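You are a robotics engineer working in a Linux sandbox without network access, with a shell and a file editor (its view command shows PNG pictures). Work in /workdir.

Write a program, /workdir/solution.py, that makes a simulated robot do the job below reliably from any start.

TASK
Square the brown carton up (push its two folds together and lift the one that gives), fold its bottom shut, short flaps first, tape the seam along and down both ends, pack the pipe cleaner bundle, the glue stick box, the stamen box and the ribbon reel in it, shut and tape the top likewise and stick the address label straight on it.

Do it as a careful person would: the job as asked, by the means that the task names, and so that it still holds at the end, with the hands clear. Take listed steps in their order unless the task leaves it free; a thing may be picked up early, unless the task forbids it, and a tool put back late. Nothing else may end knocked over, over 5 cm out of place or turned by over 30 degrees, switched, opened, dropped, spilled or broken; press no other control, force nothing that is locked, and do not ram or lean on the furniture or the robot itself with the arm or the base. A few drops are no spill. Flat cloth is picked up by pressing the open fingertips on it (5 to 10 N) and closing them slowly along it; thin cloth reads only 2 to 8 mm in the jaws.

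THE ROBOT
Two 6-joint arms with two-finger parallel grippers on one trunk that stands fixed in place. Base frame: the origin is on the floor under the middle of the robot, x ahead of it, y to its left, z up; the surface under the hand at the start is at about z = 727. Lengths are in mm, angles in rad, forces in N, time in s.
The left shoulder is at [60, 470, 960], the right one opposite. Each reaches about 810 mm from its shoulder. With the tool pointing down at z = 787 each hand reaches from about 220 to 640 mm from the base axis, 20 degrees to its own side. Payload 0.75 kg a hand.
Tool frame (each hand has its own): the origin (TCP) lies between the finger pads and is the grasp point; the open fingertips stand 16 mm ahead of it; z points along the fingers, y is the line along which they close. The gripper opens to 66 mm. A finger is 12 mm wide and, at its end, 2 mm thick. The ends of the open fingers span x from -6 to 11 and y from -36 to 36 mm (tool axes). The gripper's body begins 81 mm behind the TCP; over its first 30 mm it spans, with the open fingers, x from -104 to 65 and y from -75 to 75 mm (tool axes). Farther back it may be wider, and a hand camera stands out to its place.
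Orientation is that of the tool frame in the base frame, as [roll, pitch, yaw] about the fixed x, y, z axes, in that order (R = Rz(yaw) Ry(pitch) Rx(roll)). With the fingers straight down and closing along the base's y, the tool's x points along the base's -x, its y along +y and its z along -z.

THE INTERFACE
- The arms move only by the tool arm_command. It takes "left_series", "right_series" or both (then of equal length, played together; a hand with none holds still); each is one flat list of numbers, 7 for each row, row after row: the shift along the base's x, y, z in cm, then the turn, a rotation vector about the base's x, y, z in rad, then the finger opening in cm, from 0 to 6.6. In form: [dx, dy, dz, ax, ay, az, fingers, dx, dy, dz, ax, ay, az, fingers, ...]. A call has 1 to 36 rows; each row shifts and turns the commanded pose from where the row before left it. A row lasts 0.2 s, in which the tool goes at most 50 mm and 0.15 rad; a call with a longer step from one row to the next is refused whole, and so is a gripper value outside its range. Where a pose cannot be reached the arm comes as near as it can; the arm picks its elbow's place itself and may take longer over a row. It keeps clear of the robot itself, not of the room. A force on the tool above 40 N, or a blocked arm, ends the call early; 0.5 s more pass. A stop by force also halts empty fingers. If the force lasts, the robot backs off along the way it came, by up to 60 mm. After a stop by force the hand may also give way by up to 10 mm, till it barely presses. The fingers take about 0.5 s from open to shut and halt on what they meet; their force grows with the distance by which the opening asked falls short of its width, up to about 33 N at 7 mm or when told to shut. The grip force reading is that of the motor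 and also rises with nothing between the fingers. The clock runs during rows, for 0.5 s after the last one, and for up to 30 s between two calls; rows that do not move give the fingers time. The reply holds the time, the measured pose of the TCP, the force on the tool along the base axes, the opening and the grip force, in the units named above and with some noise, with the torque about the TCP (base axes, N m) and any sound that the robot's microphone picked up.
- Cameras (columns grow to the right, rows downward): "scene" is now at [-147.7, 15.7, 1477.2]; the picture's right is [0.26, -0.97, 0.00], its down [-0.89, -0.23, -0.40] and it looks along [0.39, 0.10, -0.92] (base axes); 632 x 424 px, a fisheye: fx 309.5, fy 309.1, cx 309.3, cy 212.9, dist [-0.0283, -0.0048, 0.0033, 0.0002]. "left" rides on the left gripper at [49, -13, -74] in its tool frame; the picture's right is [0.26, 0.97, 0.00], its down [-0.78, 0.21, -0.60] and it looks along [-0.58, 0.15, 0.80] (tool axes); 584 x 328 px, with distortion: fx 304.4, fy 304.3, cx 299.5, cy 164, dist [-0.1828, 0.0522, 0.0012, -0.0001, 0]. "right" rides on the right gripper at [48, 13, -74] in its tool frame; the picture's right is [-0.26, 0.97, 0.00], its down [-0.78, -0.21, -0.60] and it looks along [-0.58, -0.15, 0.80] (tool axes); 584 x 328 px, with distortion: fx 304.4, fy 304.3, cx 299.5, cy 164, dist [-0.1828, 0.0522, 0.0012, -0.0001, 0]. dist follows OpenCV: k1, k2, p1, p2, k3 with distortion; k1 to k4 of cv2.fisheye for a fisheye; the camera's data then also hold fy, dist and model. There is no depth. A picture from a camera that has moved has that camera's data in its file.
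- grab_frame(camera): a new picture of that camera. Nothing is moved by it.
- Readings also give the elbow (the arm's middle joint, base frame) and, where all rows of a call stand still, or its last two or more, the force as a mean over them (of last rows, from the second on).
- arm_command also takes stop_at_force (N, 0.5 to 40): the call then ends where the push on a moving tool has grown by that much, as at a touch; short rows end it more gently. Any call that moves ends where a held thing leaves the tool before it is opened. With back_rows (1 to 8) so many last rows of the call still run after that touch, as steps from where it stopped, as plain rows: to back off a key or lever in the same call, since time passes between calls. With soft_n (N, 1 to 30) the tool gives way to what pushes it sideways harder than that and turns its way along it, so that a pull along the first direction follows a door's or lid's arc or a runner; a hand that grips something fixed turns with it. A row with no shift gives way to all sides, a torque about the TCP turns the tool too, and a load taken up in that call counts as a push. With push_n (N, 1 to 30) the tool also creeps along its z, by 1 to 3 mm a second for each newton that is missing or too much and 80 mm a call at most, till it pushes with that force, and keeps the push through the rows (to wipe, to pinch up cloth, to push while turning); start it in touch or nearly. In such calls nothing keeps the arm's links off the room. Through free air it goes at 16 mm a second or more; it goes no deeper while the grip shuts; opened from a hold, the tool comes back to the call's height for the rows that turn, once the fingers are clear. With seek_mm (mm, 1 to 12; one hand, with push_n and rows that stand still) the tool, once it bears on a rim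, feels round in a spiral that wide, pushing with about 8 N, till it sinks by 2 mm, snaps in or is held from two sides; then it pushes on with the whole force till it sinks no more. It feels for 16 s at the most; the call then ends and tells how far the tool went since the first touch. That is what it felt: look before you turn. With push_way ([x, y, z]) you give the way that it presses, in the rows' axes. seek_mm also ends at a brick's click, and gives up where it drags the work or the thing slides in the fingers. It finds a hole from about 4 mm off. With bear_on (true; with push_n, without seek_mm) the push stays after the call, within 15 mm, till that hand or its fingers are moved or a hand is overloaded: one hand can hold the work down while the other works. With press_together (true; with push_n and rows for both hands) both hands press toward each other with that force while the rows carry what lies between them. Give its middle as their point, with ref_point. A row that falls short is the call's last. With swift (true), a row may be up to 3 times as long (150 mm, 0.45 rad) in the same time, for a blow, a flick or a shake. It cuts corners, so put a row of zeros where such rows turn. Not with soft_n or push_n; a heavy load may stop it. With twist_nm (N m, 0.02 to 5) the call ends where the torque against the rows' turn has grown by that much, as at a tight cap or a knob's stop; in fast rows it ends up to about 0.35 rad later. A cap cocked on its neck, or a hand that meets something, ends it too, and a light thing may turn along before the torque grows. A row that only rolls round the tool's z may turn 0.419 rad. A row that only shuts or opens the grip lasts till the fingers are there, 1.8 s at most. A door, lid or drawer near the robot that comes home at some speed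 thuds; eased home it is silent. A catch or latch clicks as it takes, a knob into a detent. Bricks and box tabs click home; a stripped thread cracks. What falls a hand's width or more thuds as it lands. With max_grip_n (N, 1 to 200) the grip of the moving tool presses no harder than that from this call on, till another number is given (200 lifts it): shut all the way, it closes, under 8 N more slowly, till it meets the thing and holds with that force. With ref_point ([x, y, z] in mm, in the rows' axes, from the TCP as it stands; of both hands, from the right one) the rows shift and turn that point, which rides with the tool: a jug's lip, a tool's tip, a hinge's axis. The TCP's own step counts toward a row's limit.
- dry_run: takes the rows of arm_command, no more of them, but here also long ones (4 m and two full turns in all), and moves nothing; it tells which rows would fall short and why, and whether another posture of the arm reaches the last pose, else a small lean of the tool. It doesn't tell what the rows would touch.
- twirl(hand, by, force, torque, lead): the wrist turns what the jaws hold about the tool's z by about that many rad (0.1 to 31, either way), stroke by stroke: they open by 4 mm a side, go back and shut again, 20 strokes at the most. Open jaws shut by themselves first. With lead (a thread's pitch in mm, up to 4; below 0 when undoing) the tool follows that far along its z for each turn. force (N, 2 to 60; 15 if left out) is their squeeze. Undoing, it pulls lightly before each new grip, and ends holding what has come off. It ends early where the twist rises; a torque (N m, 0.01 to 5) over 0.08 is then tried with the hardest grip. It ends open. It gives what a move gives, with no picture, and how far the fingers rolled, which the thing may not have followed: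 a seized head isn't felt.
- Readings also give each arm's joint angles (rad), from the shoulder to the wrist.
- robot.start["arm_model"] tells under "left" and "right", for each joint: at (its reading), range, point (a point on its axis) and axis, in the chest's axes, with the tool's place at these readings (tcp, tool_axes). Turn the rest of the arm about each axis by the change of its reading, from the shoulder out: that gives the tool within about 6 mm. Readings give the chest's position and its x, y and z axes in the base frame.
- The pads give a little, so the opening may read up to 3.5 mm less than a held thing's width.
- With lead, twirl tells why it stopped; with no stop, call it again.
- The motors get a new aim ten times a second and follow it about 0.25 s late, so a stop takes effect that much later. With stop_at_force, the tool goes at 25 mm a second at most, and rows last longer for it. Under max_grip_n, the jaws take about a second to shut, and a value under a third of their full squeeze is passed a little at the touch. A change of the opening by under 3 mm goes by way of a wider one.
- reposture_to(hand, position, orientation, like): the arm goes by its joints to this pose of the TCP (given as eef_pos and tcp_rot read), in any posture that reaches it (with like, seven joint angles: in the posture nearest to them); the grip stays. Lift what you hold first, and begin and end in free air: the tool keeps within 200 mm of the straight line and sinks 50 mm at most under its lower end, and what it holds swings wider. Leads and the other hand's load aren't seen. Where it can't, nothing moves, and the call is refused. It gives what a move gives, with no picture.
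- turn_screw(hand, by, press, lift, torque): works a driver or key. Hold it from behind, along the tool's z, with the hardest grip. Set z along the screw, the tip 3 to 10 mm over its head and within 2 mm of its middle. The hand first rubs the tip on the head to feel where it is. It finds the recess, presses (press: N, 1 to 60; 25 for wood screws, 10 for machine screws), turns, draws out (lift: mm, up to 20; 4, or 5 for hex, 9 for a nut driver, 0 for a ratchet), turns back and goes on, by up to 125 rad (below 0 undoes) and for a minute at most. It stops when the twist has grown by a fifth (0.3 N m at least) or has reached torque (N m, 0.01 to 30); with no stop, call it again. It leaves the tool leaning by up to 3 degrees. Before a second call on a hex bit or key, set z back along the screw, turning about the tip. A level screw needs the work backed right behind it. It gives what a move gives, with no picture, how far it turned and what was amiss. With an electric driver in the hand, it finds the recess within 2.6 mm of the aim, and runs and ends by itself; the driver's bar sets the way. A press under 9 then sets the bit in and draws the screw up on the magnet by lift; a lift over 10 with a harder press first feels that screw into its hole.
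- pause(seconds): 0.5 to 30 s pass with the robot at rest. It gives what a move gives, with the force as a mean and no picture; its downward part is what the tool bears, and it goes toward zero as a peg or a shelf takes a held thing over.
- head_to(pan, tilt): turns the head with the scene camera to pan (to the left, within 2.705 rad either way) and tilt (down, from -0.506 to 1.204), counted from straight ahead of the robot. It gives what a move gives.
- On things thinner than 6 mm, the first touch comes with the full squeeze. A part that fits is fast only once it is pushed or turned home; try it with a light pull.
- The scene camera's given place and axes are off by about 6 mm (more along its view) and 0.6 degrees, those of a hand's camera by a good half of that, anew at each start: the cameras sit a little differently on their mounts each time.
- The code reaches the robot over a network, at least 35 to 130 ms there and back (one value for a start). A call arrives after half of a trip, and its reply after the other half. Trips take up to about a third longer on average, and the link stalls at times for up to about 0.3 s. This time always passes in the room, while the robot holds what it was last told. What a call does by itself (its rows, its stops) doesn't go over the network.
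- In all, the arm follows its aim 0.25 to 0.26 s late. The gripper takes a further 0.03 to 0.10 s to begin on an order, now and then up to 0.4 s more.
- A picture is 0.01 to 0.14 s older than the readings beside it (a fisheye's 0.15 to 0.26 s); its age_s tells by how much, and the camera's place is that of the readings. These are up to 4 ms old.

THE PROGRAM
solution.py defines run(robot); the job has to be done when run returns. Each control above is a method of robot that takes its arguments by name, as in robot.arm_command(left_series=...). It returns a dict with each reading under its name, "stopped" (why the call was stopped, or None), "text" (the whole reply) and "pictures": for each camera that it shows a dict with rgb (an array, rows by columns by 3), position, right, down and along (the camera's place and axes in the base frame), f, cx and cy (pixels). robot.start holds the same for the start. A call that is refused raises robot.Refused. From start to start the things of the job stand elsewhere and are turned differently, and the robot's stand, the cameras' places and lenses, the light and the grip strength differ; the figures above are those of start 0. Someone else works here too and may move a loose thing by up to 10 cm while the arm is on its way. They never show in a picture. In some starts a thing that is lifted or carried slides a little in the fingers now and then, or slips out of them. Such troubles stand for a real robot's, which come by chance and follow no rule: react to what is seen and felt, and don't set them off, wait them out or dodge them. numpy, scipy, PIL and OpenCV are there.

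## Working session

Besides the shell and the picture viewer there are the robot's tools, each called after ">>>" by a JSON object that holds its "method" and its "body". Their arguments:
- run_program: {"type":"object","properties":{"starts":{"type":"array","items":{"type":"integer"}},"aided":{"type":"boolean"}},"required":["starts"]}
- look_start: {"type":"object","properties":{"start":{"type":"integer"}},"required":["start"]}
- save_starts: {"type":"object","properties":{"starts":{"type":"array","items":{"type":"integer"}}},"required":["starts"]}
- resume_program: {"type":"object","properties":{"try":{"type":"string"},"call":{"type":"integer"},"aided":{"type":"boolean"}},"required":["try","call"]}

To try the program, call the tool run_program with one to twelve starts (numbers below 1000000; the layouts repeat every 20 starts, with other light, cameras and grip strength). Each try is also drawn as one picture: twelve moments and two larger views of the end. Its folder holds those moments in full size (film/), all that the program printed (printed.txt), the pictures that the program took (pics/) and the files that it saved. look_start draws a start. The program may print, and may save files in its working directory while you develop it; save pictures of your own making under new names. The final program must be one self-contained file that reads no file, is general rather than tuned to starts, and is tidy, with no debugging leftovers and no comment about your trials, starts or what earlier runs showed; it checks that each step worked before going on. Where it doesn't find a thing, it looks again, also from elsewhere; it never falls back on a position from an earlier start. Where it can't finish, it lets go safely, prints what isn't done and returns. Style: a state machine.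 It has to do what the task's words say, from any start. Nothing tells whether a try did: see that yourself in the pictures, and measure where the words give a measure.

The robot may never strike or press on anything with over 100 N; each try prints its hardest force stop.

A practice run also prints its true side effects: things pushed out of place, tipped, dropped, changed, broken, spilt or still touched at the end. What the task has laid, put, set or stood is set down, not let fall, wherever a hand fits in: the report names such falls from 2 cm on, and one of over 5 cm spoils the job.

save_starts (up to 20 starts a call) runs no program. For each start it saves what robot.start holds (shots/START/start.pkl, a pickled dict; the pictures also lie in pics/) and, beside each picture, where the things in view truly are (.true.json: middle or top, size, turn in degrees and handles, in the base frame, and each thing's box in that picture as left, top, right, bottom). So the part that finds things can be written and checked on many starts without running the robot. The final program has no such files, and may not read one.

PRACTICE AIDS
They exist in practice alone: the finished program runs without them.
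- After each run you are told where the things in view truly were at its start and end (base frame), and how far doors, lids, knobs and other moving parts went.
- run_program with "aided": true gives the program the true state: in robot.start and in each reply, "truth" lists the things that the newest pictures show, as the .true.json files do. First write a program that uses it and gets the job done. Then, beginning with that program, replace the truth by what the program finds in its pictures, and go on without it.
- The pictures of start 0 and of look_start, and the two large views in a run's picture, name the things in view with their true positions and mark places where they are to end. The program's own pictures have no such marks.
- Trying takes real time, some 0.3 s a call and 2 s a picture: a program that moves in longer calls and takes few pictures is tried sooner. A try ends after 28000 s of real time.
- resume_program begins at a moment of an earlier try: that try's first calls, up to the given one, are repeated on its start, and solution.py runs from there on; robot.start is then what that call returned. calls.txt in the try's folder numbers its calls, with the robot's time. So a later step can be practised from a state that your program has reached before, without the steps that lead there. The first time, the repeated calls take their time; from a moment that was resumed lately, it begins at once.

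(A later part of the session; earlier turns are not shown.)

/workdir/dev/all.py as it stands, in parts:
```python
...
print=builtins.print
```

```bash
cd /workdir && cp dev/e2.py dev/ok_long.py && cat dev/lib.py
```

```text
import numpy as np, cv2, math, time, pickle
from scipy.spatial.transform import Rotation as Rot
np.set_printoptions(precision=1, suppress=True, linewidth=200)
OUT=[]
import builtins,io
def print(*a,**k):
    f=io.StringIO(); builtins.print(*a,file=f,**k); OUT.append(f.getvalue())
A=lambda *v: np.array(v,float)
X,Y,Z=np.eye(3)
def unit(v):
    v=np.asarray(v,float); return v/np.linalg.norm(v)
def frame(z,y):
    z=unit(z); y=np.asarray(y,float); y=unit(y-z*(y@z)); return np.column_stack([np.cross(y,z),y,z])
def rot(ax,a): return Rot.from_rotvec(unit(ax)*math.radians(a)).as_matrix()
def rz(a): return rot(Z,a)
def ry(a): return rot(Y,a)
def rx(a): return rot(X,a)
DOWN=frame([0,0,-1],[0,1,0])
def aim(head,pitch,roll=0):
    "tool points to heading head, pitch below level; roll 0: camera underneath"
    return rz(head)@ry(pitch-90)@DOWN@rz(roll)
LIM=np.array([[-3.054,3.054],[-1.815,1.2217],[0.035,3.106],[-3.054,3.054],[-1.8326,2.199],[-3.054,3.054]])
SH={'left':np.array([60,470,960.]),'right':np.array([60,-470,960.])}
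SG={'left':np.array([-1,1,1,-1,1,-1]),'right':np.ones(6)}
T0=np.array([[0,0,1],[0,1,0],[-1,0,0.]])
L1,L2,L3,OFF=305.94,300.,199.8,0.1963
def E(ax,a):
    c,s=math.cos(a),math.sin(a)
    return np.array([[1,0,0],[0,c,-s],[0,s,c]] if ax=='x' else [[c,0,s],[0,1,0],[-s,0,c]] if ax=='y' else [[c,-s,0],[s,c,0],[0,0,1]])
def chain(h,q):
    q=np.array(q)*SG[h]; ax=[];pt=[]
    R=E('z',q[0]); ax+=[Z,R[:,1],R[:,1]]; el=SH[h]+R@E('y',q[1]+OFF)@[0,0,L1]; pt+=[SH[h],SH[h],el]
    R=R@E('y',q[1]+q[2]-np.pi/2); w=el+R[:,0]*L2; ax+=[R[:,0]]; R=R@E('x',q[3]); ax+=[R[:,1]]; R=R@E('y',q[4]); ax+=[R[:,0]]; pt+=[w,w,w]
    R=R@E('x',q[5])@T0
    return np.array(ax)*SG[h][:,None],np.array(pt),el,w,R
def fk(h,q,full=False):
    q=np.array(q)*SG[h]
    R=E('z',q[0]); el=SH[h]+R@E('y',q[1]+OFF)@[0,0,L1]
    R=R@E('y',q[1]+q[2]-np.pi/2); w=el+R[:,0]*L2
    R=R@E('x',q[3])@E('y',q[4])@E('x',q[5])@T0
    if full: return el,w,w+R[:,2]*L3,R
    return w+R[:,2]*L3,R
def ik_all(h,p,R):
    w=np.asarray(p)-R[:,2]*L3-SH[h]; d=np.linalg.norm(w)
    if d>L1+L2-1: return []
    q0=math.atan2(w[1],w[0]); th=math.atan2(math.hypot(w[0],w[1]),w[2])
    a=math.acos(np.clip((L1*L1+d*d-L2*L2)/(2*L1*d),-1,1)); e=math.acos(np.clip((L1*L1+L2*L2-d*d)/(2*L1*L2),-1,1))
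    q1=th-a-OFF; q2=np.pi-e+OFF
    M=(E('z',q0)@E('y',q1+q2-np.pi/2)).T@R@T0.T
    out=[]
    for s in(1,-1):
        q4=s*math.acos(np.clip(M[0,0],-1,1))
        out.append(np.array([q0,q1,q2,math.atan2(s*M[1,0],-s*M[2,0]),q4,math.atan2(s*M[0,1],s*M[0,2])])*SG[h])
    return out
def margin(q): return min((q-LIM[:,0]).min(),(LIM[:,1]-q).min())
def q6(j): return np.delete(np.array(j),2)
def tr(r,name): 
    a=[t for t in r['truth'] if t['name']==name]
    return a[0] if a else None
HANDS=('left','right')
def ortho(M):
    u,_,v=np.linalg.svd(M); return u@v
CAM={'left':(A(49,-13,-74.),ortho(np.array([[0.26, 0.97, 0.00],[-0.78, 0.21, -0.60],[-0.58, 0.15, 0.80]]).T)),'right':(A(48,13,-74.),ortho(np.array([[-0.26, 0.97, 0.00],[-0.78, -0.21, -0.60],[-0.58, -0.15, 0.80]]).T))}
def levers(h,q):
    ax,pt,el,w,R=chain(h,q); V=np.array([(el-SH[h])/L1,(w-el)/L2,R[:,2],R[:,0]])
    return np.outer(ax[:,1],V[:,0])-np.outer(ax[:,0],V[:,1])
SAG=np.array([[0,0,0,0],[11.6,13,.6,0],[0,6,2,0],[0,0,8,0],[0,0,6.5,0],[0,0,0,-3.]])/1000
def servo(h,q):
    g=(levers(h,q)*SAG).sum(1); return g,A(2.5,3.7,6,3,4.3,2.7)/1000+abs(g)*A(0,.52,.2,.2,0,.3)
def rv(R): return Rot.from_matrix(R).as_rotvec()
def rm(v): return Rot.from_rotvec(v).as_matrix()
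def ik(h,p,R,near):
    c=ik_all(h,p,R)
    if not c: raise RuntimeError(f'{h} out of reach {p}')
    return min(c,key=lambda x:abs(x-near).max())
KP=A(43,265,227,78,37,10.4)
def yield_(h,q,F,pt=A(0,0,16)):
    ax,o,el,w,R=chain(h,q); p=w+R@(pt+[0,0,L3]); return np.cross(ax,p-o)@F/1000/KP
QOFF={'left':np.radians([.5,-.6,.9,.33,-2.1,-5.3]),'right':np.radians([.25,-.6,.8,.25,-1.5,1.5])}
class B:
    def __init__(s,robot):
        s.r=robot; s.last=robot.start; s.log=[]; s.n=0; s.off=dict(QOFF)
        if 'left_eef_pos' not in s.last: s.last=robot.pause(seconds=0.5)
        s.push={h:np.zeros(3) for h in HANDS}; s.cmd={}; s.goal={}; s.dir={}; s.grip={}
        for h in HANDS:
            s.sync(h); s.grip[h]=(s.last[h+'_grip_width'] if s.last[h+'_gripper_force']<3 else 0)
    def sync(s,h):
        q=s.q(h); s.dir.setdefault(h,np.zeros(6)); g,f=servo(h,q); s.cmd[h]=fk(h,q-g+f*s.dir[h]); s.goal[h]=s.pose(h); s.push[h]=np.zeros(3)
    def pose(s,h): return fk(h,s.q(h)+s.off[h])
    def q(s,h): return ik(h,np.array(s.last[h+'_eef_pos']),Rot.from_euler('xyz',s.last[h+'_tcp_rot']).as_matrix(),q6(s.last[h+'_joint angles'])) if 0 else q6(s.last[h+'_joint angles'])
    def F(s,h): return np.array(s.last[h+'_contact_force'])
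    def move(s,step=35,ang=0.11,hold=0,quiet=False,free=False,push={},rows=1,**kw):
        T={h:kw.pop(h) for h in HANDS if h in kw}
        T={h:(w if isinstance(w,list) else [w]) for h,w in T.items()}
        m=max(len(w) for w in T.values()); cur=dict(s.goal); q={h:ik(h,*cur[h],s.q(h)) for h in T}; st={h:[] for h in T}; dr=dict(s.dir); gr=dict(s.grip)
        for k in range(m):
            n=rows; seg={}
            for h,w in T.items():
                p,R,g=w[min(k,len(w)-1)]; p0,R0=cur[h]
                p=p0 if p is None else np.array(p,float); R=R0 if R is None else R
                if g is not None: gr[h]=g
                seg[h]=(p-p0,rv(R@R0.T),p0,R0); cur[h]=(p,R)
                n=max(n,math.ceil(np.linalg.norm(seg[h][0])/step),math.ceil(np.linalg.norm(seg[h][1])/ang))
            for h,(d,v,p0,R0) in seg.items():
                for i in range(1,n+1):
                    P=(p0+d*i/n,rm(v*i/n)@R0); c=ik(h,*P,q[h])
                    if margin(c-s.off[h])<0.03 or abs(c-q[h]).max()>1.2: raise RuntimeError(f'{h} limit at {P[0]} {np.degrees(c)} from {np.degrees(q[h])}')
                    dr[h]=np.clip(dr[h]+(c-q[h])/.004,-1,1); q[h]=c; g,f=servo(h,c)
                    F=s.push[h]+(push.get(h,s.push[h])-s.push[h])*(k+i/n)/m
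                    st[h].append((P,fk(h,c-s.off[h]-g+.85*f*dr[h]+yield_(h,c,F)),dr[h],gr[h]))
        s.push.update(push)
        for h in T: st[h]+=[st[h][-1]]*hold
        N=len(st[h])
        for i in range(0,N,36):
            a={}
            for h in T:
                p,R=s.cmd[h]; rows=[]
                for P,(p1,R1),d,g in st[h][i:i+36]:
                    dp=p1-p; v=rv(R1@R.T); dp*=min(1,49/(np.linalg.norm(dp)+1e-9)); v*=min(1,.148/(np.linalg.norm(v)+1e-9)); p=p+dp; R=rm(v)@R
                    rows+=[*(dp/10),*v,min(g/10,6.6)]
                s.cmd[h]=(p,R); s.goal[h]=P; s.dir[h]=d; s.grip[h]=g; a[h+'_series']=[float(x) for x in rows]
            s.last=s.r.arm_command(**a,**kw); s.n+=1
            extra=[l for l in s.last['text'].split('\n') if not l.startswith(('t:','left_','right_','chest','head','left joints','right joints','stops so far'))]
            if extra: print('   TEXT',extra)
            if s.last['stopped']: break
        for h in T:
            p,R=s.pose(h); e=p-s.goal[h][0]; v=rv(R@s.goal[h][1].T)
            if not quiet: print(f"#{s.n} {s.last['t']:.0f}s",h[0],p,'e',e,np.degrees(v),'F',s.F(h).round().astype(int),'w',s.last[h+'_grip_width'])
            if s.last['stopped'] or 'push_n' in kw or 'soft_n' in kw: s.sync(h)
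            elif free: s.cmd[h]=(s.cmd[h][0]+.7*e,rm(.7*v)@s.cmd[h][1])
        return s.last
    def jmove(s,**kw):
        T={h:kw.pop(h) for h in HANDS if h in kw}; q0={h:ik(h,*s.goal[h],s.q(h)) for h in T}
        q1={h:(ik_all(h,T[h][0],T[h][1])[0] if len(T[h])==3 else T[h][0]) for h in T}; n=max(1,*[math.ceil(abs(q1[h]-q0[h]).max()/0.1) for h in T])
        return s.move(**{h:[(*fk(h,q0[h]+(q1[h]-q0[h])*i/n),T[h][-1]) for i in range(1,n+1)] for h in T},step=45,ang=.135,**{'free':True,**kw})
    def pic(s,c):
        r=s.r.grab_frame(camera=c); s.n+=1; s.truth=r.get('truth',[])
        P=r['pictures'][c]
        s.log.append(dict(n=s.n,cam=c,pic=P,truth=s.truth,cmd=dict(s.cmd),read={k:v for k,v in s.last.items() if k not in('pictures','truth','text')}))
        return P
    def save(s): pickle.dump(s.log,open('log.pkl','wb'))
    def carton(s,T=None):
        T=s.last.get('truth',[]) if T is None else T
        o=[]
        for t in T:
            n=t['name']
            if n=='brown carton': o.insert(0,f"C{t['centre']} yaw {t['yaw']} tilt {t['tilt']}")
            elif n.startswith('brown carton') and 'now' in t: o.append(''.join(w[0] for w in n.split()[2:])+(f"={t['now']:.0f}" if 'flap' in n else f"={t['now']}"))
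        print('    ',' '.join(o[:1]+sorted(x for x in o[1:] if not x.endswith(('f=0','f=-0')))))
    def head(s,pan,tilt):
        s.last=s.r.head_to(pan=pan,tilt=tilt); s.n+=1
def at(p,R,pt,g=None): return (np.array(p,float)-R@np.array(pt,float),R,g)
def run(robot):
    b=B(robot)
    try: main(b)
    except Exception:
        import traceback; print(traceback.format_exc()[-900:])
    finally:
        b.save(); open('out.txt','w').write(''.join(OUT))
TIP=(0,0,16)
def ang(b):
    return np.median([t['now'] if 'back' not in t['name'] else 180-t['now'] for t in b.last['truth'] if t['name'].endswith('wall')])
```

```bash
cd /workdir && cat dev/ok_square.py && cat dev/ok_short.py && cat dev/ok_long.py && cat dev/mock.py
```

```text
def main(b):
    b.head(-0.2,0.9)
    t=tr(b.last,'brown carton'); yaw=t['yaw']+90; M=rz(yaw); o=np.array(t['centre'])+M@Y*105; o[2]=0; V=M@Y
    P=lambda y,z,x=0:o+M@A(x,y,z)
    RL=aim(-75+yaw,52,-90); RR=aim(90+yaw,62,90)
    TL=(0,2*np.sign(RL[2,1]),16); TR=(0,2*np.sign(RR[2,1]),16); zl,zr=730.5,735.7
    b.jmove(left=at(P(8,775),RL,TL,0),right=at(P(-368,775),RR,TR,0),quiet=True)
    b.move(left=at(P(8,745),RL,TL,0),right=at(P(-368,750),RR,TR,0),free=True,quiet=True)
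    b.move(left=[at(P(y,zl),RL,TL,0) for y in(8,0)],right=[at(P(y,zr),RR,TR,0) for y in(-368,-360)],step=5,quiet=True)
    b.move(left=(None,None,0),right=(None,None,0),push={'left':-8*V,'right':8*V},rows=5,quiet=True)
    b.move(right=at(P(-359,zr+16),RR,TR,0),step=2,quiet=True); b.carton()
    if ang(b)<6: return
    def arc(th,r,o=0):
        a=math.radians(th); return at(P(-210-r*math.cos(a)-o*math.sin(a),730.5+r*math.sin(a)-o*math.cos(a)),RR,TR,0)
    b.move(left=(None,None,0),right=[arc(t,150) for t in(20,30,40)],step=10,push={'left':-2*V,'right':2*V},quiet=True)
    b.move(left=(None,None,0),right=[arc(t,150) for t in(50,60,72)],step=10); b.carton()
    def larc(ph,out=0):
        a=math.radians(ph); return at(P(-210+210*math.cos(a)+out,730.5+210*math.sin(a)),aim(-75+yaw,52-ph/2.5,-90),TL,0)
    for ph in(15,30,45,60,75):
        b.move(left=larc(ph),step=10); print(ph+72,end=''); b.carton()
    b.pic('scene');b.pic('right');b.pic('left')
    for ph,F in((60,1.5),(45,1),(30,.5),(18,0)):
        b.move(left=larc(ph),right=arc(72,150),step=10,quiet=True,push={'left':-F*V,'right':F*V}); print(ph+72,end=''); b.carton()
    b.move(left=larc(1),right=arc(89,150),step=8,quiet=True); b.carton()
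    b.move(left=larc(1,20),right=arc(70,160),step=8,quiet=True); b.carton()
    b.move(left=[at(P(30,770),RL,TL,0),at(P(100,870),RL,TL,66)],quiet=True); b.carton()
    if ang(b)<60 and 'MOCK' not in globals(): return
    t=tr(b.last,'brown carton'); yaw=t['yaw']+90; M=rz(yaw); o=np.array(t['centre'])+M@Y*105; o[2]=0; V=M@Y
    def both(c,phi,gap,yw):
        M=rz(yw); Q=M@ry(phi)
        return dict(left=at(c+Q@A(-15,106+gap,33),Q@aim(-90,0,-90),TIP,66),right=at(c+Q@A(-15,-106-gap,33),Q@aim(90,0,90),TIP,66))
    def seq(L): return {h:[d[h] for d in L] for h in HANDS}
    c=P(-105,804)
    b.jmove(**both(c+Z*20,0,70,yaw),quiet=True); b.move(**both(c,0,30,yaw),free=True); b.carton()
    b.move(**both(c,0,2,yaw),step=6); b.carton()
    b.move(**both(c,0,0,yaw),push={'left':-4*V,'right':4*V},rows=4); b.carton(); b.pic('scene')
    W=A(385,-110,853.5)
    b.move(**both(c+Z*90,0,0,yaw),step=20); b.carton()
    b.move(**seq([both((c+Z*90)*(1-k)+k*(W+Z*40),90*k,0,yaw*(1-k)) for k in np.linspace(0,1,16)[1:]]),step=20); b.carton()
    b.move(**both(W,90,0,0),step=6); b.carton()
    b.move(**both(W,90,0,0),push={'left':0*V,'right':0*V},rows=4,quiet=True)
    b.move(**both(W,90,60,0),step=10,quiet=True); b.carton()
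    b.pic('scene');b.pic('right');b.pic('left')
    for t in b.last['truth']:
        if 'carton' in t['name']: print({k:v for k,v in t.items() if k in('name','centre','pivot','axis','now','yaw','tilt','top')})
def main(b):
    c=A(388.5,-110,853); M=rz(-1)
    def sf(h,a,r=50,o=3):
        s=1 if h=='left' else -1; t=math.radians(a)
        return at(c+M@A(0,s*(107-r*math.sin(t)+o*math.cos(t)),47+r*math.cos(t)+o*math.sin(t)),M@aim(-90*s,np.interp(a,[0,90,135],[15,50,64]),-90*s),TIP,0)
    def ff(a,F,d): 
        t=math.radians(a); return {h:F*(-s*d*math.cos(t)-Z*math.sin(t)) for h,s in(('left',1),('right',-1))}
    b.move(**{h:sf(h,0,50,25) for h in HANDS},free=True,quiet=True)
    b.move(**{h:sf(h,0,50,3) for h in HANDS},step=8,quiet=True)
    for a in([20,40],[60,75,90],[105,120],[135],[142]):
        b.move(**{h:[sf(h,x) for x in a] for h in HANDS},step=8,push=ff(a[-1],2,Y)); print(a[-1],end=''); b.carton()
    b.move(**{h:[sf(h,x) for x in range(120,-1,-15)]+[sf(h,0,100,30)] for h in HANDS},step=15,quiet=True,push=ff(0,0,Y)); b.carton()
    def lf(h,a,r=55,o=4):
        s=-1 if h=='left' else 1; t=math.radians(a)
        return at(c+M@A(s*(76.7-r*math.sin(t)+o*math.cos(t)),0,51+r*math.cos(t)+o*math.sin(t)),M@(aim(-62,50,-90) if s<0 else aim(115,35,90)),TIP,0)
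    b.move(**{h:[lf(h,0,100,20),lf(h,0,55,20)] for h in HANDS},free=True,quiet=True)
    b.move(**{h:lf(h,0) for h in HANDS},step=8,quiet=True)
    for a in([20,40],[60,75],[90]):
        b.move(**{h:[lf(h,x) for x in a] for h in HANDS},step=8,push=ff(a[-1],2.5,-X)); print(a[-1],end=''); b.carton()
    b.pic('scene')
    b.move(**{h:[lf(h,x) for x in(75,60,45,30)] for h in HANDS},step=10,push=ff(0,0,X),quiet=True)
    b.move(**{h:(b.goal[h][0]+A(0,s*120,40),None,66) for h,s in(('left',1),('right',-1))},quiet=True); b.carton()
    b.pic('scene');b.pic('left')
    for p in([420,-500,900],[560,-500,880],[620,-520,820],[400,-530,830]):
        R=aim(0,90,180)@ry(30)
        b.jmove(right=(A(*p),R,66),quiet=True,hold=1); b.pic('right')
    b.carton()
def main(b):
    b.grip={h:0 for h in HANDS}
    c=A(389.7,-108,904); M=rz(-1)
    P=lambda *v:c+M@A(*v)
    RH=M@aim(90,67,-90); s=np.sign(RH[2,1])
    hold=lambda y,z:at(P(6,y,z),RH,(0,35*s,16),66)
    def gf(h,a,y,g,r=60):
        s=-1 if h=='left' else 1; Q=ry(-s*a)
        return at(P(s*76.7,-s*y,0)+M@Q@A(0,0,r),M@Q@(aim(-90,12,0) if s<0 else aim(90,12,180)),TIP,g)
    def lf(h,a,y,r=55,o=4):
        s=-1 if h=='left' else 1; t=math.radians(a)
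        return at(P(s*(76.7-r*math.sin(t)+o*math.cos(t)),y,r*math.cos(t)+o*math.sin(t)),M@(aim(-80,42,-90) if s<0 else aim(100,42,90)),TIP,0)
    b.jmove(right=hold(-60,150),left=gf('left',0,135,50),quiet=True)
    b.move(right=[hold(0,135),hold(50,115)],left=[gf('left',0,100,50),gf('left',0,70,50)],quiet=True,free=True)
    b.move(left=gf('left',0,70,0),hold=3); b.carton()
    b.move(right=[hold(50,32),hold(44,-6)],step=12,push={'right':-2*Z}); b.carton()
    b.move(left=[gf('left',a,70,0) for a in(20,40)],step=8,push={'left':-1*Z}); b.carton()
    b.pic('scene')
    b.move(right=[hold(44,45),hold(30,100),hold(-60,140)],step=25,push={'right':0*Z},quiet=True); b.carton()
    b.move(left=[gf('left',a,70,0) for a in(60,78)],step=8); b.carton()
    b.move(left=[gf('left',a,70,0) for a in(60,38)],step=12,push={'left':0*Z},quiet=True); b.carton()
    b.jmove(right=gf('right',0,150,50),quiet=True)
    b.move(right=gf('right',0,70,50),quiet=True); b.move(right=gf('right',0,70,0),hold=3); b.carton()
    b.move(right=[gf('right',a,70,0) for a in(20,40,60,78)],step=8,push={'right':-1*Z}); b.carton()
    b.move(right=[gf('right',a,70,0) for a in(60,38)],step=12,push={'right':0*Z},quiet=True)
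    b.move(**{h:gf(h,38,70,20) for h in HANDS},hold=2,quiet=True)
    b.move(**{h:gf(h,38,140,20) for h in HANDS},quiet=True); b.carton()
    b.move(**{h:[lf(h,20,s*100,95),lf(h,15,0,60)] for h,s in(('left',1),('right',-1))},quiet=True)
    b.move(**{h:[lf(h,x,0) for x in(30,45,60,75,90)] for h in HANDS},step=8,push={h:-5*Z for h in HANDS}); b.carton()
    b.pic('scene')
    b.move(**{h:[lf(h,x,0) for x in(75,60,45,30)] for h in HANDS},step=10,push={h:0*Z for h in HANDS},quiet=True)
    b.move(**{h:(b.goal[h][0]+A(0,s*120,40),None,66) for h,s in(('left',1),('right',-1))},quiet=True); b.carton()
    b.pic('scene')
import sys
src=open('/workdir/solution.py').read(); G={}; exec(src,G); globals().update({k:v for k,v in G.items() if k!='print'})
import json,glob
class Mock:
    def __init__(s,run=None):
        s.start=pickle.load(open('/workdir/shots/16/start.pkl','rb'))
        s.T=json.load(open('/workdir/shots/16/pics/000_scene.true.json'))['things']; s.pics=s.start['pictures']
        if run:
            L=pickle.load(open(glob.glob(f'/workdir/runs/{run}*')[0]+'/log.pkl','rb'))[-1]; s.start=dict(L['read']); s.T=L['truth']
        s.start['truth']=s.T; s.st=dict(s.start); s.st.update(text='',stopped=None)
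        s.c={h:fk(h,q6(s.st[h+'_joint angles'])) for h in HANDS}
    def arm_command(s,**k):
        for h in HANDS:
            for r in np.reshape(k.get(h+'_series',[]),(-1,7)):
                p,R=s.c[h]; s.c[h]=(p+r[:3]*10,rm(r[3:6])@R); q=ik(h,*s.c[h],q6(s.st[h+'_joint angles']))
                s.st[h+'_joint angles']=np.insert(q+servo(h,q)[0],2,0); s.st[h+'_grip_width']=r[6]*10
            if h+'_series' in k and V: print(h,np.degrees(q).round())
        return dict(s.st)
    def pause(s,**k): return dict(s.st)
    head_to=pause
    def grab_frame(s,camera): return dict(pictures=s.pics,truth=s.T)
V='-v' in sys.argv; a=[x for x in sys.argv[1:] if x!='-v']
G['MOCK']=True; G['ang']=lambda b:20
G['main'](B(Mock(*a))); print('mock ok')
```

```bash
cd /workdir && cat dev/vis.py && cat dev/all.py && cat dev/mont.py && ls runs runs/021_start16/pics runs/023_start16 runs/023_start16/film && python3 -c "
import json
for t in json.load(open('shots/16/pics/000_scene.true.json'))['things']: print(t)
"
```

```text
class Cam:
    def __init__(s,P):
        s.p=np.array(P['position'],float); M=np.array([P['right'],P['down'],P['along']],float).T
        u,_,v=np.linalg.svd(M); s.R=u@v
        s.f=np.array([P['f'],P.get('fy',P['f'])]); s.c=np.array([P['cx'],P['cy']]); s.d=np.array(P['dist'],float); s.fish=P['model']=='fisheye'; s.rgb=P.get('rgb')
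        s.K=np.array([[s.f[0],0,s.c[0]],[0,s.f[1],s.c[1]],[0,0,1]])
    def pix(s,v):
        d=s.d
        if s.fish:
            r=np.hypot(v[...,0],v[...,1])+1e-9; t=np.arctan2(r,v[...,2]); t2=t*t
            return v[...,:2]*(t*(1+t2*(d[0]+t2*(d[1]+t2*(d[2]+t2*d[3]))))/r)[...,None]*s.f+s.c
        z=np.maximum(v[...,2],1e-3); x=v[...,0]/z; y=v[...,1]/z; r2=np.minimum(x*x+y*y,4); k=1+r2*(d[0]+r2*(d[1]+r2*d[4]))
        return np.stack([x*k+2*d[2]*x*y+d[3]*(r2+2*x*x),y*k+d[2]*(r2+2*y*y)+2*d[3]*x*y],-1)*s.f+s.c
    def proj(s,P): return s.pix((np.asarray(P,float)-s.p)@s.R)
    def dirs(s,uv):
        uv=np.asarray(uv,float).reshape(-1,1,2)
        n=cv2.fisheye.undistortPoints(uv,s.K,s.d) if s.fish else cv2.undistortPointsIter(uv,s.K,s.d,None,None,(3,50,1e-8))
        v=np.c_[n[:,0],np.ones(len(n))]; return v/np.linalg.norm(v,axis=1)[:,None]
    def onz(s,uv,z):
        v=s.dirs(uv)@s.R.T; return s.p+v*((z-s.p[2])/v[:,2])[:,None]
    def top(s,x0,x1,y0,y1,z,res=1.):
        xs=np.arange(x1,x0,-res); ys=np.arange(y1,y0,-res)
        G=np.stack([*np.meshgrid(xs,ys,indexing='ij'),np.full((len(xs),len(ys)),z)],-1)
        uv=np.clip(s.proj(G),-5000,5000).astype(np.float32); return cv2.remap(s.rgb,uv[...,0],uv[...,1],cv2.INTER_CUBIC)
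def poly(im,c,P,col=(0,255,0),sc=1,closed=True):
    P=np.array(P,float); Q=np.roll(P,-1,0)
    for a,b in list(zip(P,Q))[:None if closed else -1]:
        W=np.linspace(a,b,12)
        if (((W-c.p)@c.R)[:,2]<5).any(): continue
        u=np.clip((c.proj(W)+.5)*sc-.5,-9000,9000); cv2.polylines(im,[(u*8).astype(np.int32)],False,col,1,cv2.LINE_AA,3)
def rect(c,yaw,sx,sy,z=None):
    c=np.array(c,float)
    if z is not None: c[2]=z
    return np.array([c+rz(yaw)@[a*sx/2,b*sy/2,0] for a,b in((1,1),(1,-1),(-1,-1),(-1,1))])
def grid(ims,cols,f='/tmp/a.png'):
    H=max(i.shape[0] for i in ims);W=max(i.shape[1] for i in ims)
    ims=[np.pad(i,((0,H-i.shape[0]),(0,W-i.shape[1]),(0,0))) for i in ims]
    while len(ims)%cols: ims.append(ims[0]*0)
    cv2.imwrite(f,np.vstack([np.hstack(ims[j:j+cols]) for j in range(0,len(ims),cols)])[...,::-1])
def shot(i):
    import json
    s=pickle.load(open(f'/workdir/shots/{i}/start.pkl','rb')); T={}
    for c in ['scene','left','right']:
        for t in json.load(open(f'/workdir/shots/{i}/pics/000_{c}.true.json'))['things']: T[t['name']]=t
    return s,T
def runlog(r):
    import glob,os
    d=sorted(glob.glob('/workdir/runs/*'),key=os.path.getmtime)[-1] if r=='last' else glob.glob(f'/workdir/runs/{r}*')[0]
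    return pickle.load(open(d+'/log.pkl','rb'))
from scipy.optimize import least_squares
def finger_mask(h,c,w):
    m=np.zeros(c.rgb.shape[:2],np.uint8); cp,cR=CAM[h]
    for sg in(1,-1):
        P=[(x,sg*(w/2+y),z) for z,x0,x1,y0,y1 in((17,-7,11,-1,4),(-20,-17,20,-1,17),(-50,-26,29,-1,27),(-66,-26,29,0,28),(-80,-26,20,0,45)) for x in(x0,x1) for y in(y0,y1)]
        P=np.array(P); Q=np.concatenate([np.linspace(a,b,10) for a in P for b in P]); v=(Q-cp)@cR; v=v[v[:,2]>0.45*np.hypot(v[:,0],v[:,1])]
        cv2.fillConvexPoly(m,cv2.convexHull(c.pix(v).astype(np.int32)),1)
    return cv2.dilate(m,np.ones((7,7),np.uint8))>0
def samp(im,uv,border=0): 
    uv=np.asarray(uv,np.float32); return cv2.remap(im,uv[...,0],uv[...,1],cv2.INTER_LINEAR,borderMode=cv2.BORDER_CONSTANT,borderValue=border)
def seek(c,F,bad,P,T,O,w,thr):
    u=c.proj(P); t=c.proj(P+T)-u; n=np.c_[-t[:,1],t[:,0]]; n/=np.linalg.norm(n,axis=1)[:,None]+1e-9
    n*=np.sign(((c.proj(P+O)-u)*n).sum(1))[:,None]
    k=np.arange(-w-2,w+2.1,.5); S=u[:,None]+k[None,:,None]*n[:,None]
    f=samp(F,S); b=samp(bad,S,1)>0
    g=f[:,6:]-f[:,:-6]; g[b[:,6:]|b[:,:-6]]=-1e3; i=g.argmax(1); r=np.arange(len(P)); j=np.clip(i,1,g.shape[1]-2)
    a,m,z=g[r,j-1],g[r,j],g[r,j+1]; ok=(i==j)&(m>thr)&(a>0)&(z>0)&(((P-c.p)@c.R)[:,2]>20)
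    d=k[j+3]+.25*(a-z)/np.minimum(a-2*m+z,-1e-6)
    return u+n*d[:,None],n,ok
exec(open('/workdir/dev/lib.py').read()); exec(open('/workdir/dev/vis.py').read())

print=builtins.print
#!/usr/bin/env python3
# usage: mont.py run(or 'last') cols scale pattern...
import sys,glob,cv2,numpy as np,os
run=sys.argv[1]
run=sorted(glob.glob('/workdir/runs/*'),key=os.path.getmtime)[-1] if run=='last' else glob.glob(f'/workdir/runs/{run}*')[0]
cols=int(sys.argv[2]); sc=float(sys.argv[3])
fs=[]
for p in sys.argv[4:]:
    sl=None
    if '@' in p: p,sl=p.split('@')
    a=[f for f in sorted(glob.glob(f'{run}/{p}' if '/' in p else f'{run}/pics/{p}')) if f.endswith(('png','jpg')) and '/000_' not in f]
    fs+=eval(f'a[{sl}]') if sl else a
ims=[]
for f in fs:
    im=cv2.resize(cv2.imread(f),None,fx=sc,fy=sc,interpolation=cv2.INTER_CUBIC if sc>1 else cv2.INTER_AREA)
    cv2.putText(im,os.path.basename(f)[:-4],(3,14),0,.5,(0,255,255),1); ims.append(im)
H=max(i.shape[0] for i in ims);W=max(i.shape[1] for i in ims)
ims=[np.pad(i,((0,H-i.shape[0]),(0,W-i.shape[1]),(0,0))) for i in ims]
while len(ims)%cols: ims.append(ims[0]*0)
cv2.imwrite('/tmp/a.png',np.vstack([np.hstack(ims[j:j+cols]) for j in range(0,len(ims),cols)])); print(run,len(fs))
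runs:
002_start0
003_start0
004_start12
005_start16
006_start16
007_start16
007_start36
008_start16
009_start16
010_start16
011_start16
012_start16
013_start16
014_start16
015_start16
016_start16
017_start16
018_start16
019_start16
020_start16
021_start16
022_start16
023_start16

runs/021_start16/pics:
063_scene.json
063_scene.png
067_scene.json
067_scene.png
068_left.json
068_left.png
071_right.json
071_right.png
073_right.json
073_right.png
075_right.json
075_right.png
078_right.json
078_right.png

runs/023_start16:
calls.txt
film
film.png
log.pkl
out.txt
pics
printed.txt
solution.py

runs/023_start16/film:
00_68s.png
01_79s.png
02_86s.png
03_88s.png
04_95s.png
05_103s.png
06_103s.png
07_109s.png
08_117s.png
09_120s.png
10_124s.png
11_124s.png
{'name': 'brown carton', 'centre': [433.0, -105.0, 729.0], 'size': [210.0, 101.0, 4.0], 'yaw': -90.0, 'tilt': 0, 'foot_top_z': [727.0, 730.0]}
{'name': 'pipe cleaner bundle', 'centre': [383.0, 82.0, 737.0], 'size': [138.0, 37.0, 25.0], 'yaw': 0.0, 'tilt': 0, 'foot_top_z': [725.0, 750.0], 'box': [210, 300, 232, 347]}
{'name': 'brown carton inside', 'top': [388.0, -105.0, 805.0], 'size': [198.0, 138.0], 'yaw': -90.0}
{'name': 'glue stick box', 'centre': [363.0, 155.0, 734.0], 'size': [105.0, 34.0, 18.0], 'yaw': -2.0, 'tilt': 0, 'foot_top_z': [725.0, 743.0], 'box': [189, 316, 207, 353]}
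{'name': 'stamen box', 'centre': [376.0, 247.0, 739.0], 'size': [48.0, 48.0, 28.0], 'yaw': -163.0, 'tilt': 0, 'foot_top_z': [725.0, 753.0], 'box': [157, 321, 181, 349]}
{'name': 'ribbon reel', 'centre': [488.0, 140.0, 737.0], 'size': [50.0, 50.0, 25.0], 'yaw': 92.0, 'tilt': 0, 'foot_top_z': [725.0, 750.0], 'box': [188, 289, 207, 309]}
{'name': 'address label', 'centre': [556.0, 145.0, 800.0], 'size': [62.0, 90.0, 0.0], 'yaw': -90.0, 'tilt': 0, 'foot_top_z': [799.0, 801.0], 'box': [179, 258, 200, 285]}
{'name': 'brown carton front bottom flap', 'centre': [344.0, -105.0, 729.0], 'handles': [[314.0, -71.0, 729.0]], 'moves': 'turns', 'axis': [0.0, 1.0, 0.0], 'pivot': [382.0, -105.0, 729.0], 'now': 0.0, 'shut_open': [90.0, 0.0], 'box': [252, 304, 324, 341]}
{'name': 'brown carton back bottom flap', 'centre': [344.0, -255.0, 738.0], 'handles': [[315.0, -289.0, 738.0]], 'moves': 'turns', 'axis': [0.0, -1.0, 0.0], 'pivot': [382.0, -255.0, 738.0], 'now': 0.0, 'shut_open': [90.0, 0.0], 'box': [297, 284, 371, 325]}
{'name': 'brown carton left bottom flap', 'centre': [348.0, -75.0, 735.0], 'handles': [[318.0, -99.0, 736.0]], 'moves': 'turns', 'axis': [0.0, -1.0, 0.03], 'pivot': [386.0, -75.0, 735.0], 'now': 0.0, 'shut_open': [90.0, 0.0], 'box': [247, 301, 303, 339]}
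{'name': 'brown carton back wall', 'centre': [433.0, -255.0, 738.0], 'moves': 'turns', 'axis': [-1.0, 0.0, 0.0], 'pivot': [433.0, -360.0, 736.0], 'now': 178.0, 'shut_open': [90.0, 0.0], 'box': [286, 260, 362, 304]}
{'name': 'brown carton left wall', 'centre': [433.0, -75.0, 735.0], 'moves': 'turns', 'axis': [-1.0, 0.0, 0.0], 'pivot': [433.0, -150.0, 736.0], 'now': 2.0, 'shut_open': [90.0, 0.0], 'box': [240, 278, 296, 319]}
{'name': 'brown carton front top flap', 'centre': [522.0, -105.0, 729.0], 'handles': [[552.0, -105.0, 729.0]], 'moves': 'turns', 'axis': [0.0, -1.0, 0.0], 'pivot': [484.0, -105.0, 729.0], 'now': 0.0, 'shut_open': [90.0, 0.0]}
{'name': 'brown carton back top flap', 'centre': [522.0, -255.0, 738.0], 'handles': [[552.0, -255.0, 738.0]], 'moves': 'turns', 'axis': [0.0, 1.0, 0.0], 'pivot': [484.0, -255.0, 738.0], 'now': 0.0, 'shut_open': [90.0, 0.0], 'box': [280, 246, 346, 278]}
{'name': 'brown carton left top flap', 'centre': [518.0, -75.0, 735.0], 'handles': [[548.0, -75.0, 735.0]], 'moves': 'turns', 'axis': [0.0, 1.0, -0.03], 'pivot': [480.0, -75.0, 735.0], 'now': 0.0, 'shut_open': [90.0, 0.0], 'box': [237, 261, 286, 292]}
{'name': 'label feeder', 'centre': [594.0, 145.0, 762.0], 'size': [120.0, 118.0, 75.0], 'yaw': -90.0, 'tilt': 0, 'foot_top_z': [725.0, 800.0], 'box': [170, 245, 213, 293]}
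```

```bash
cd /workdir && python3 dev/mont.py 021 2 1.0 '*right.png@-4:'
```

```text
/workdir/runs/021_start16 4
```

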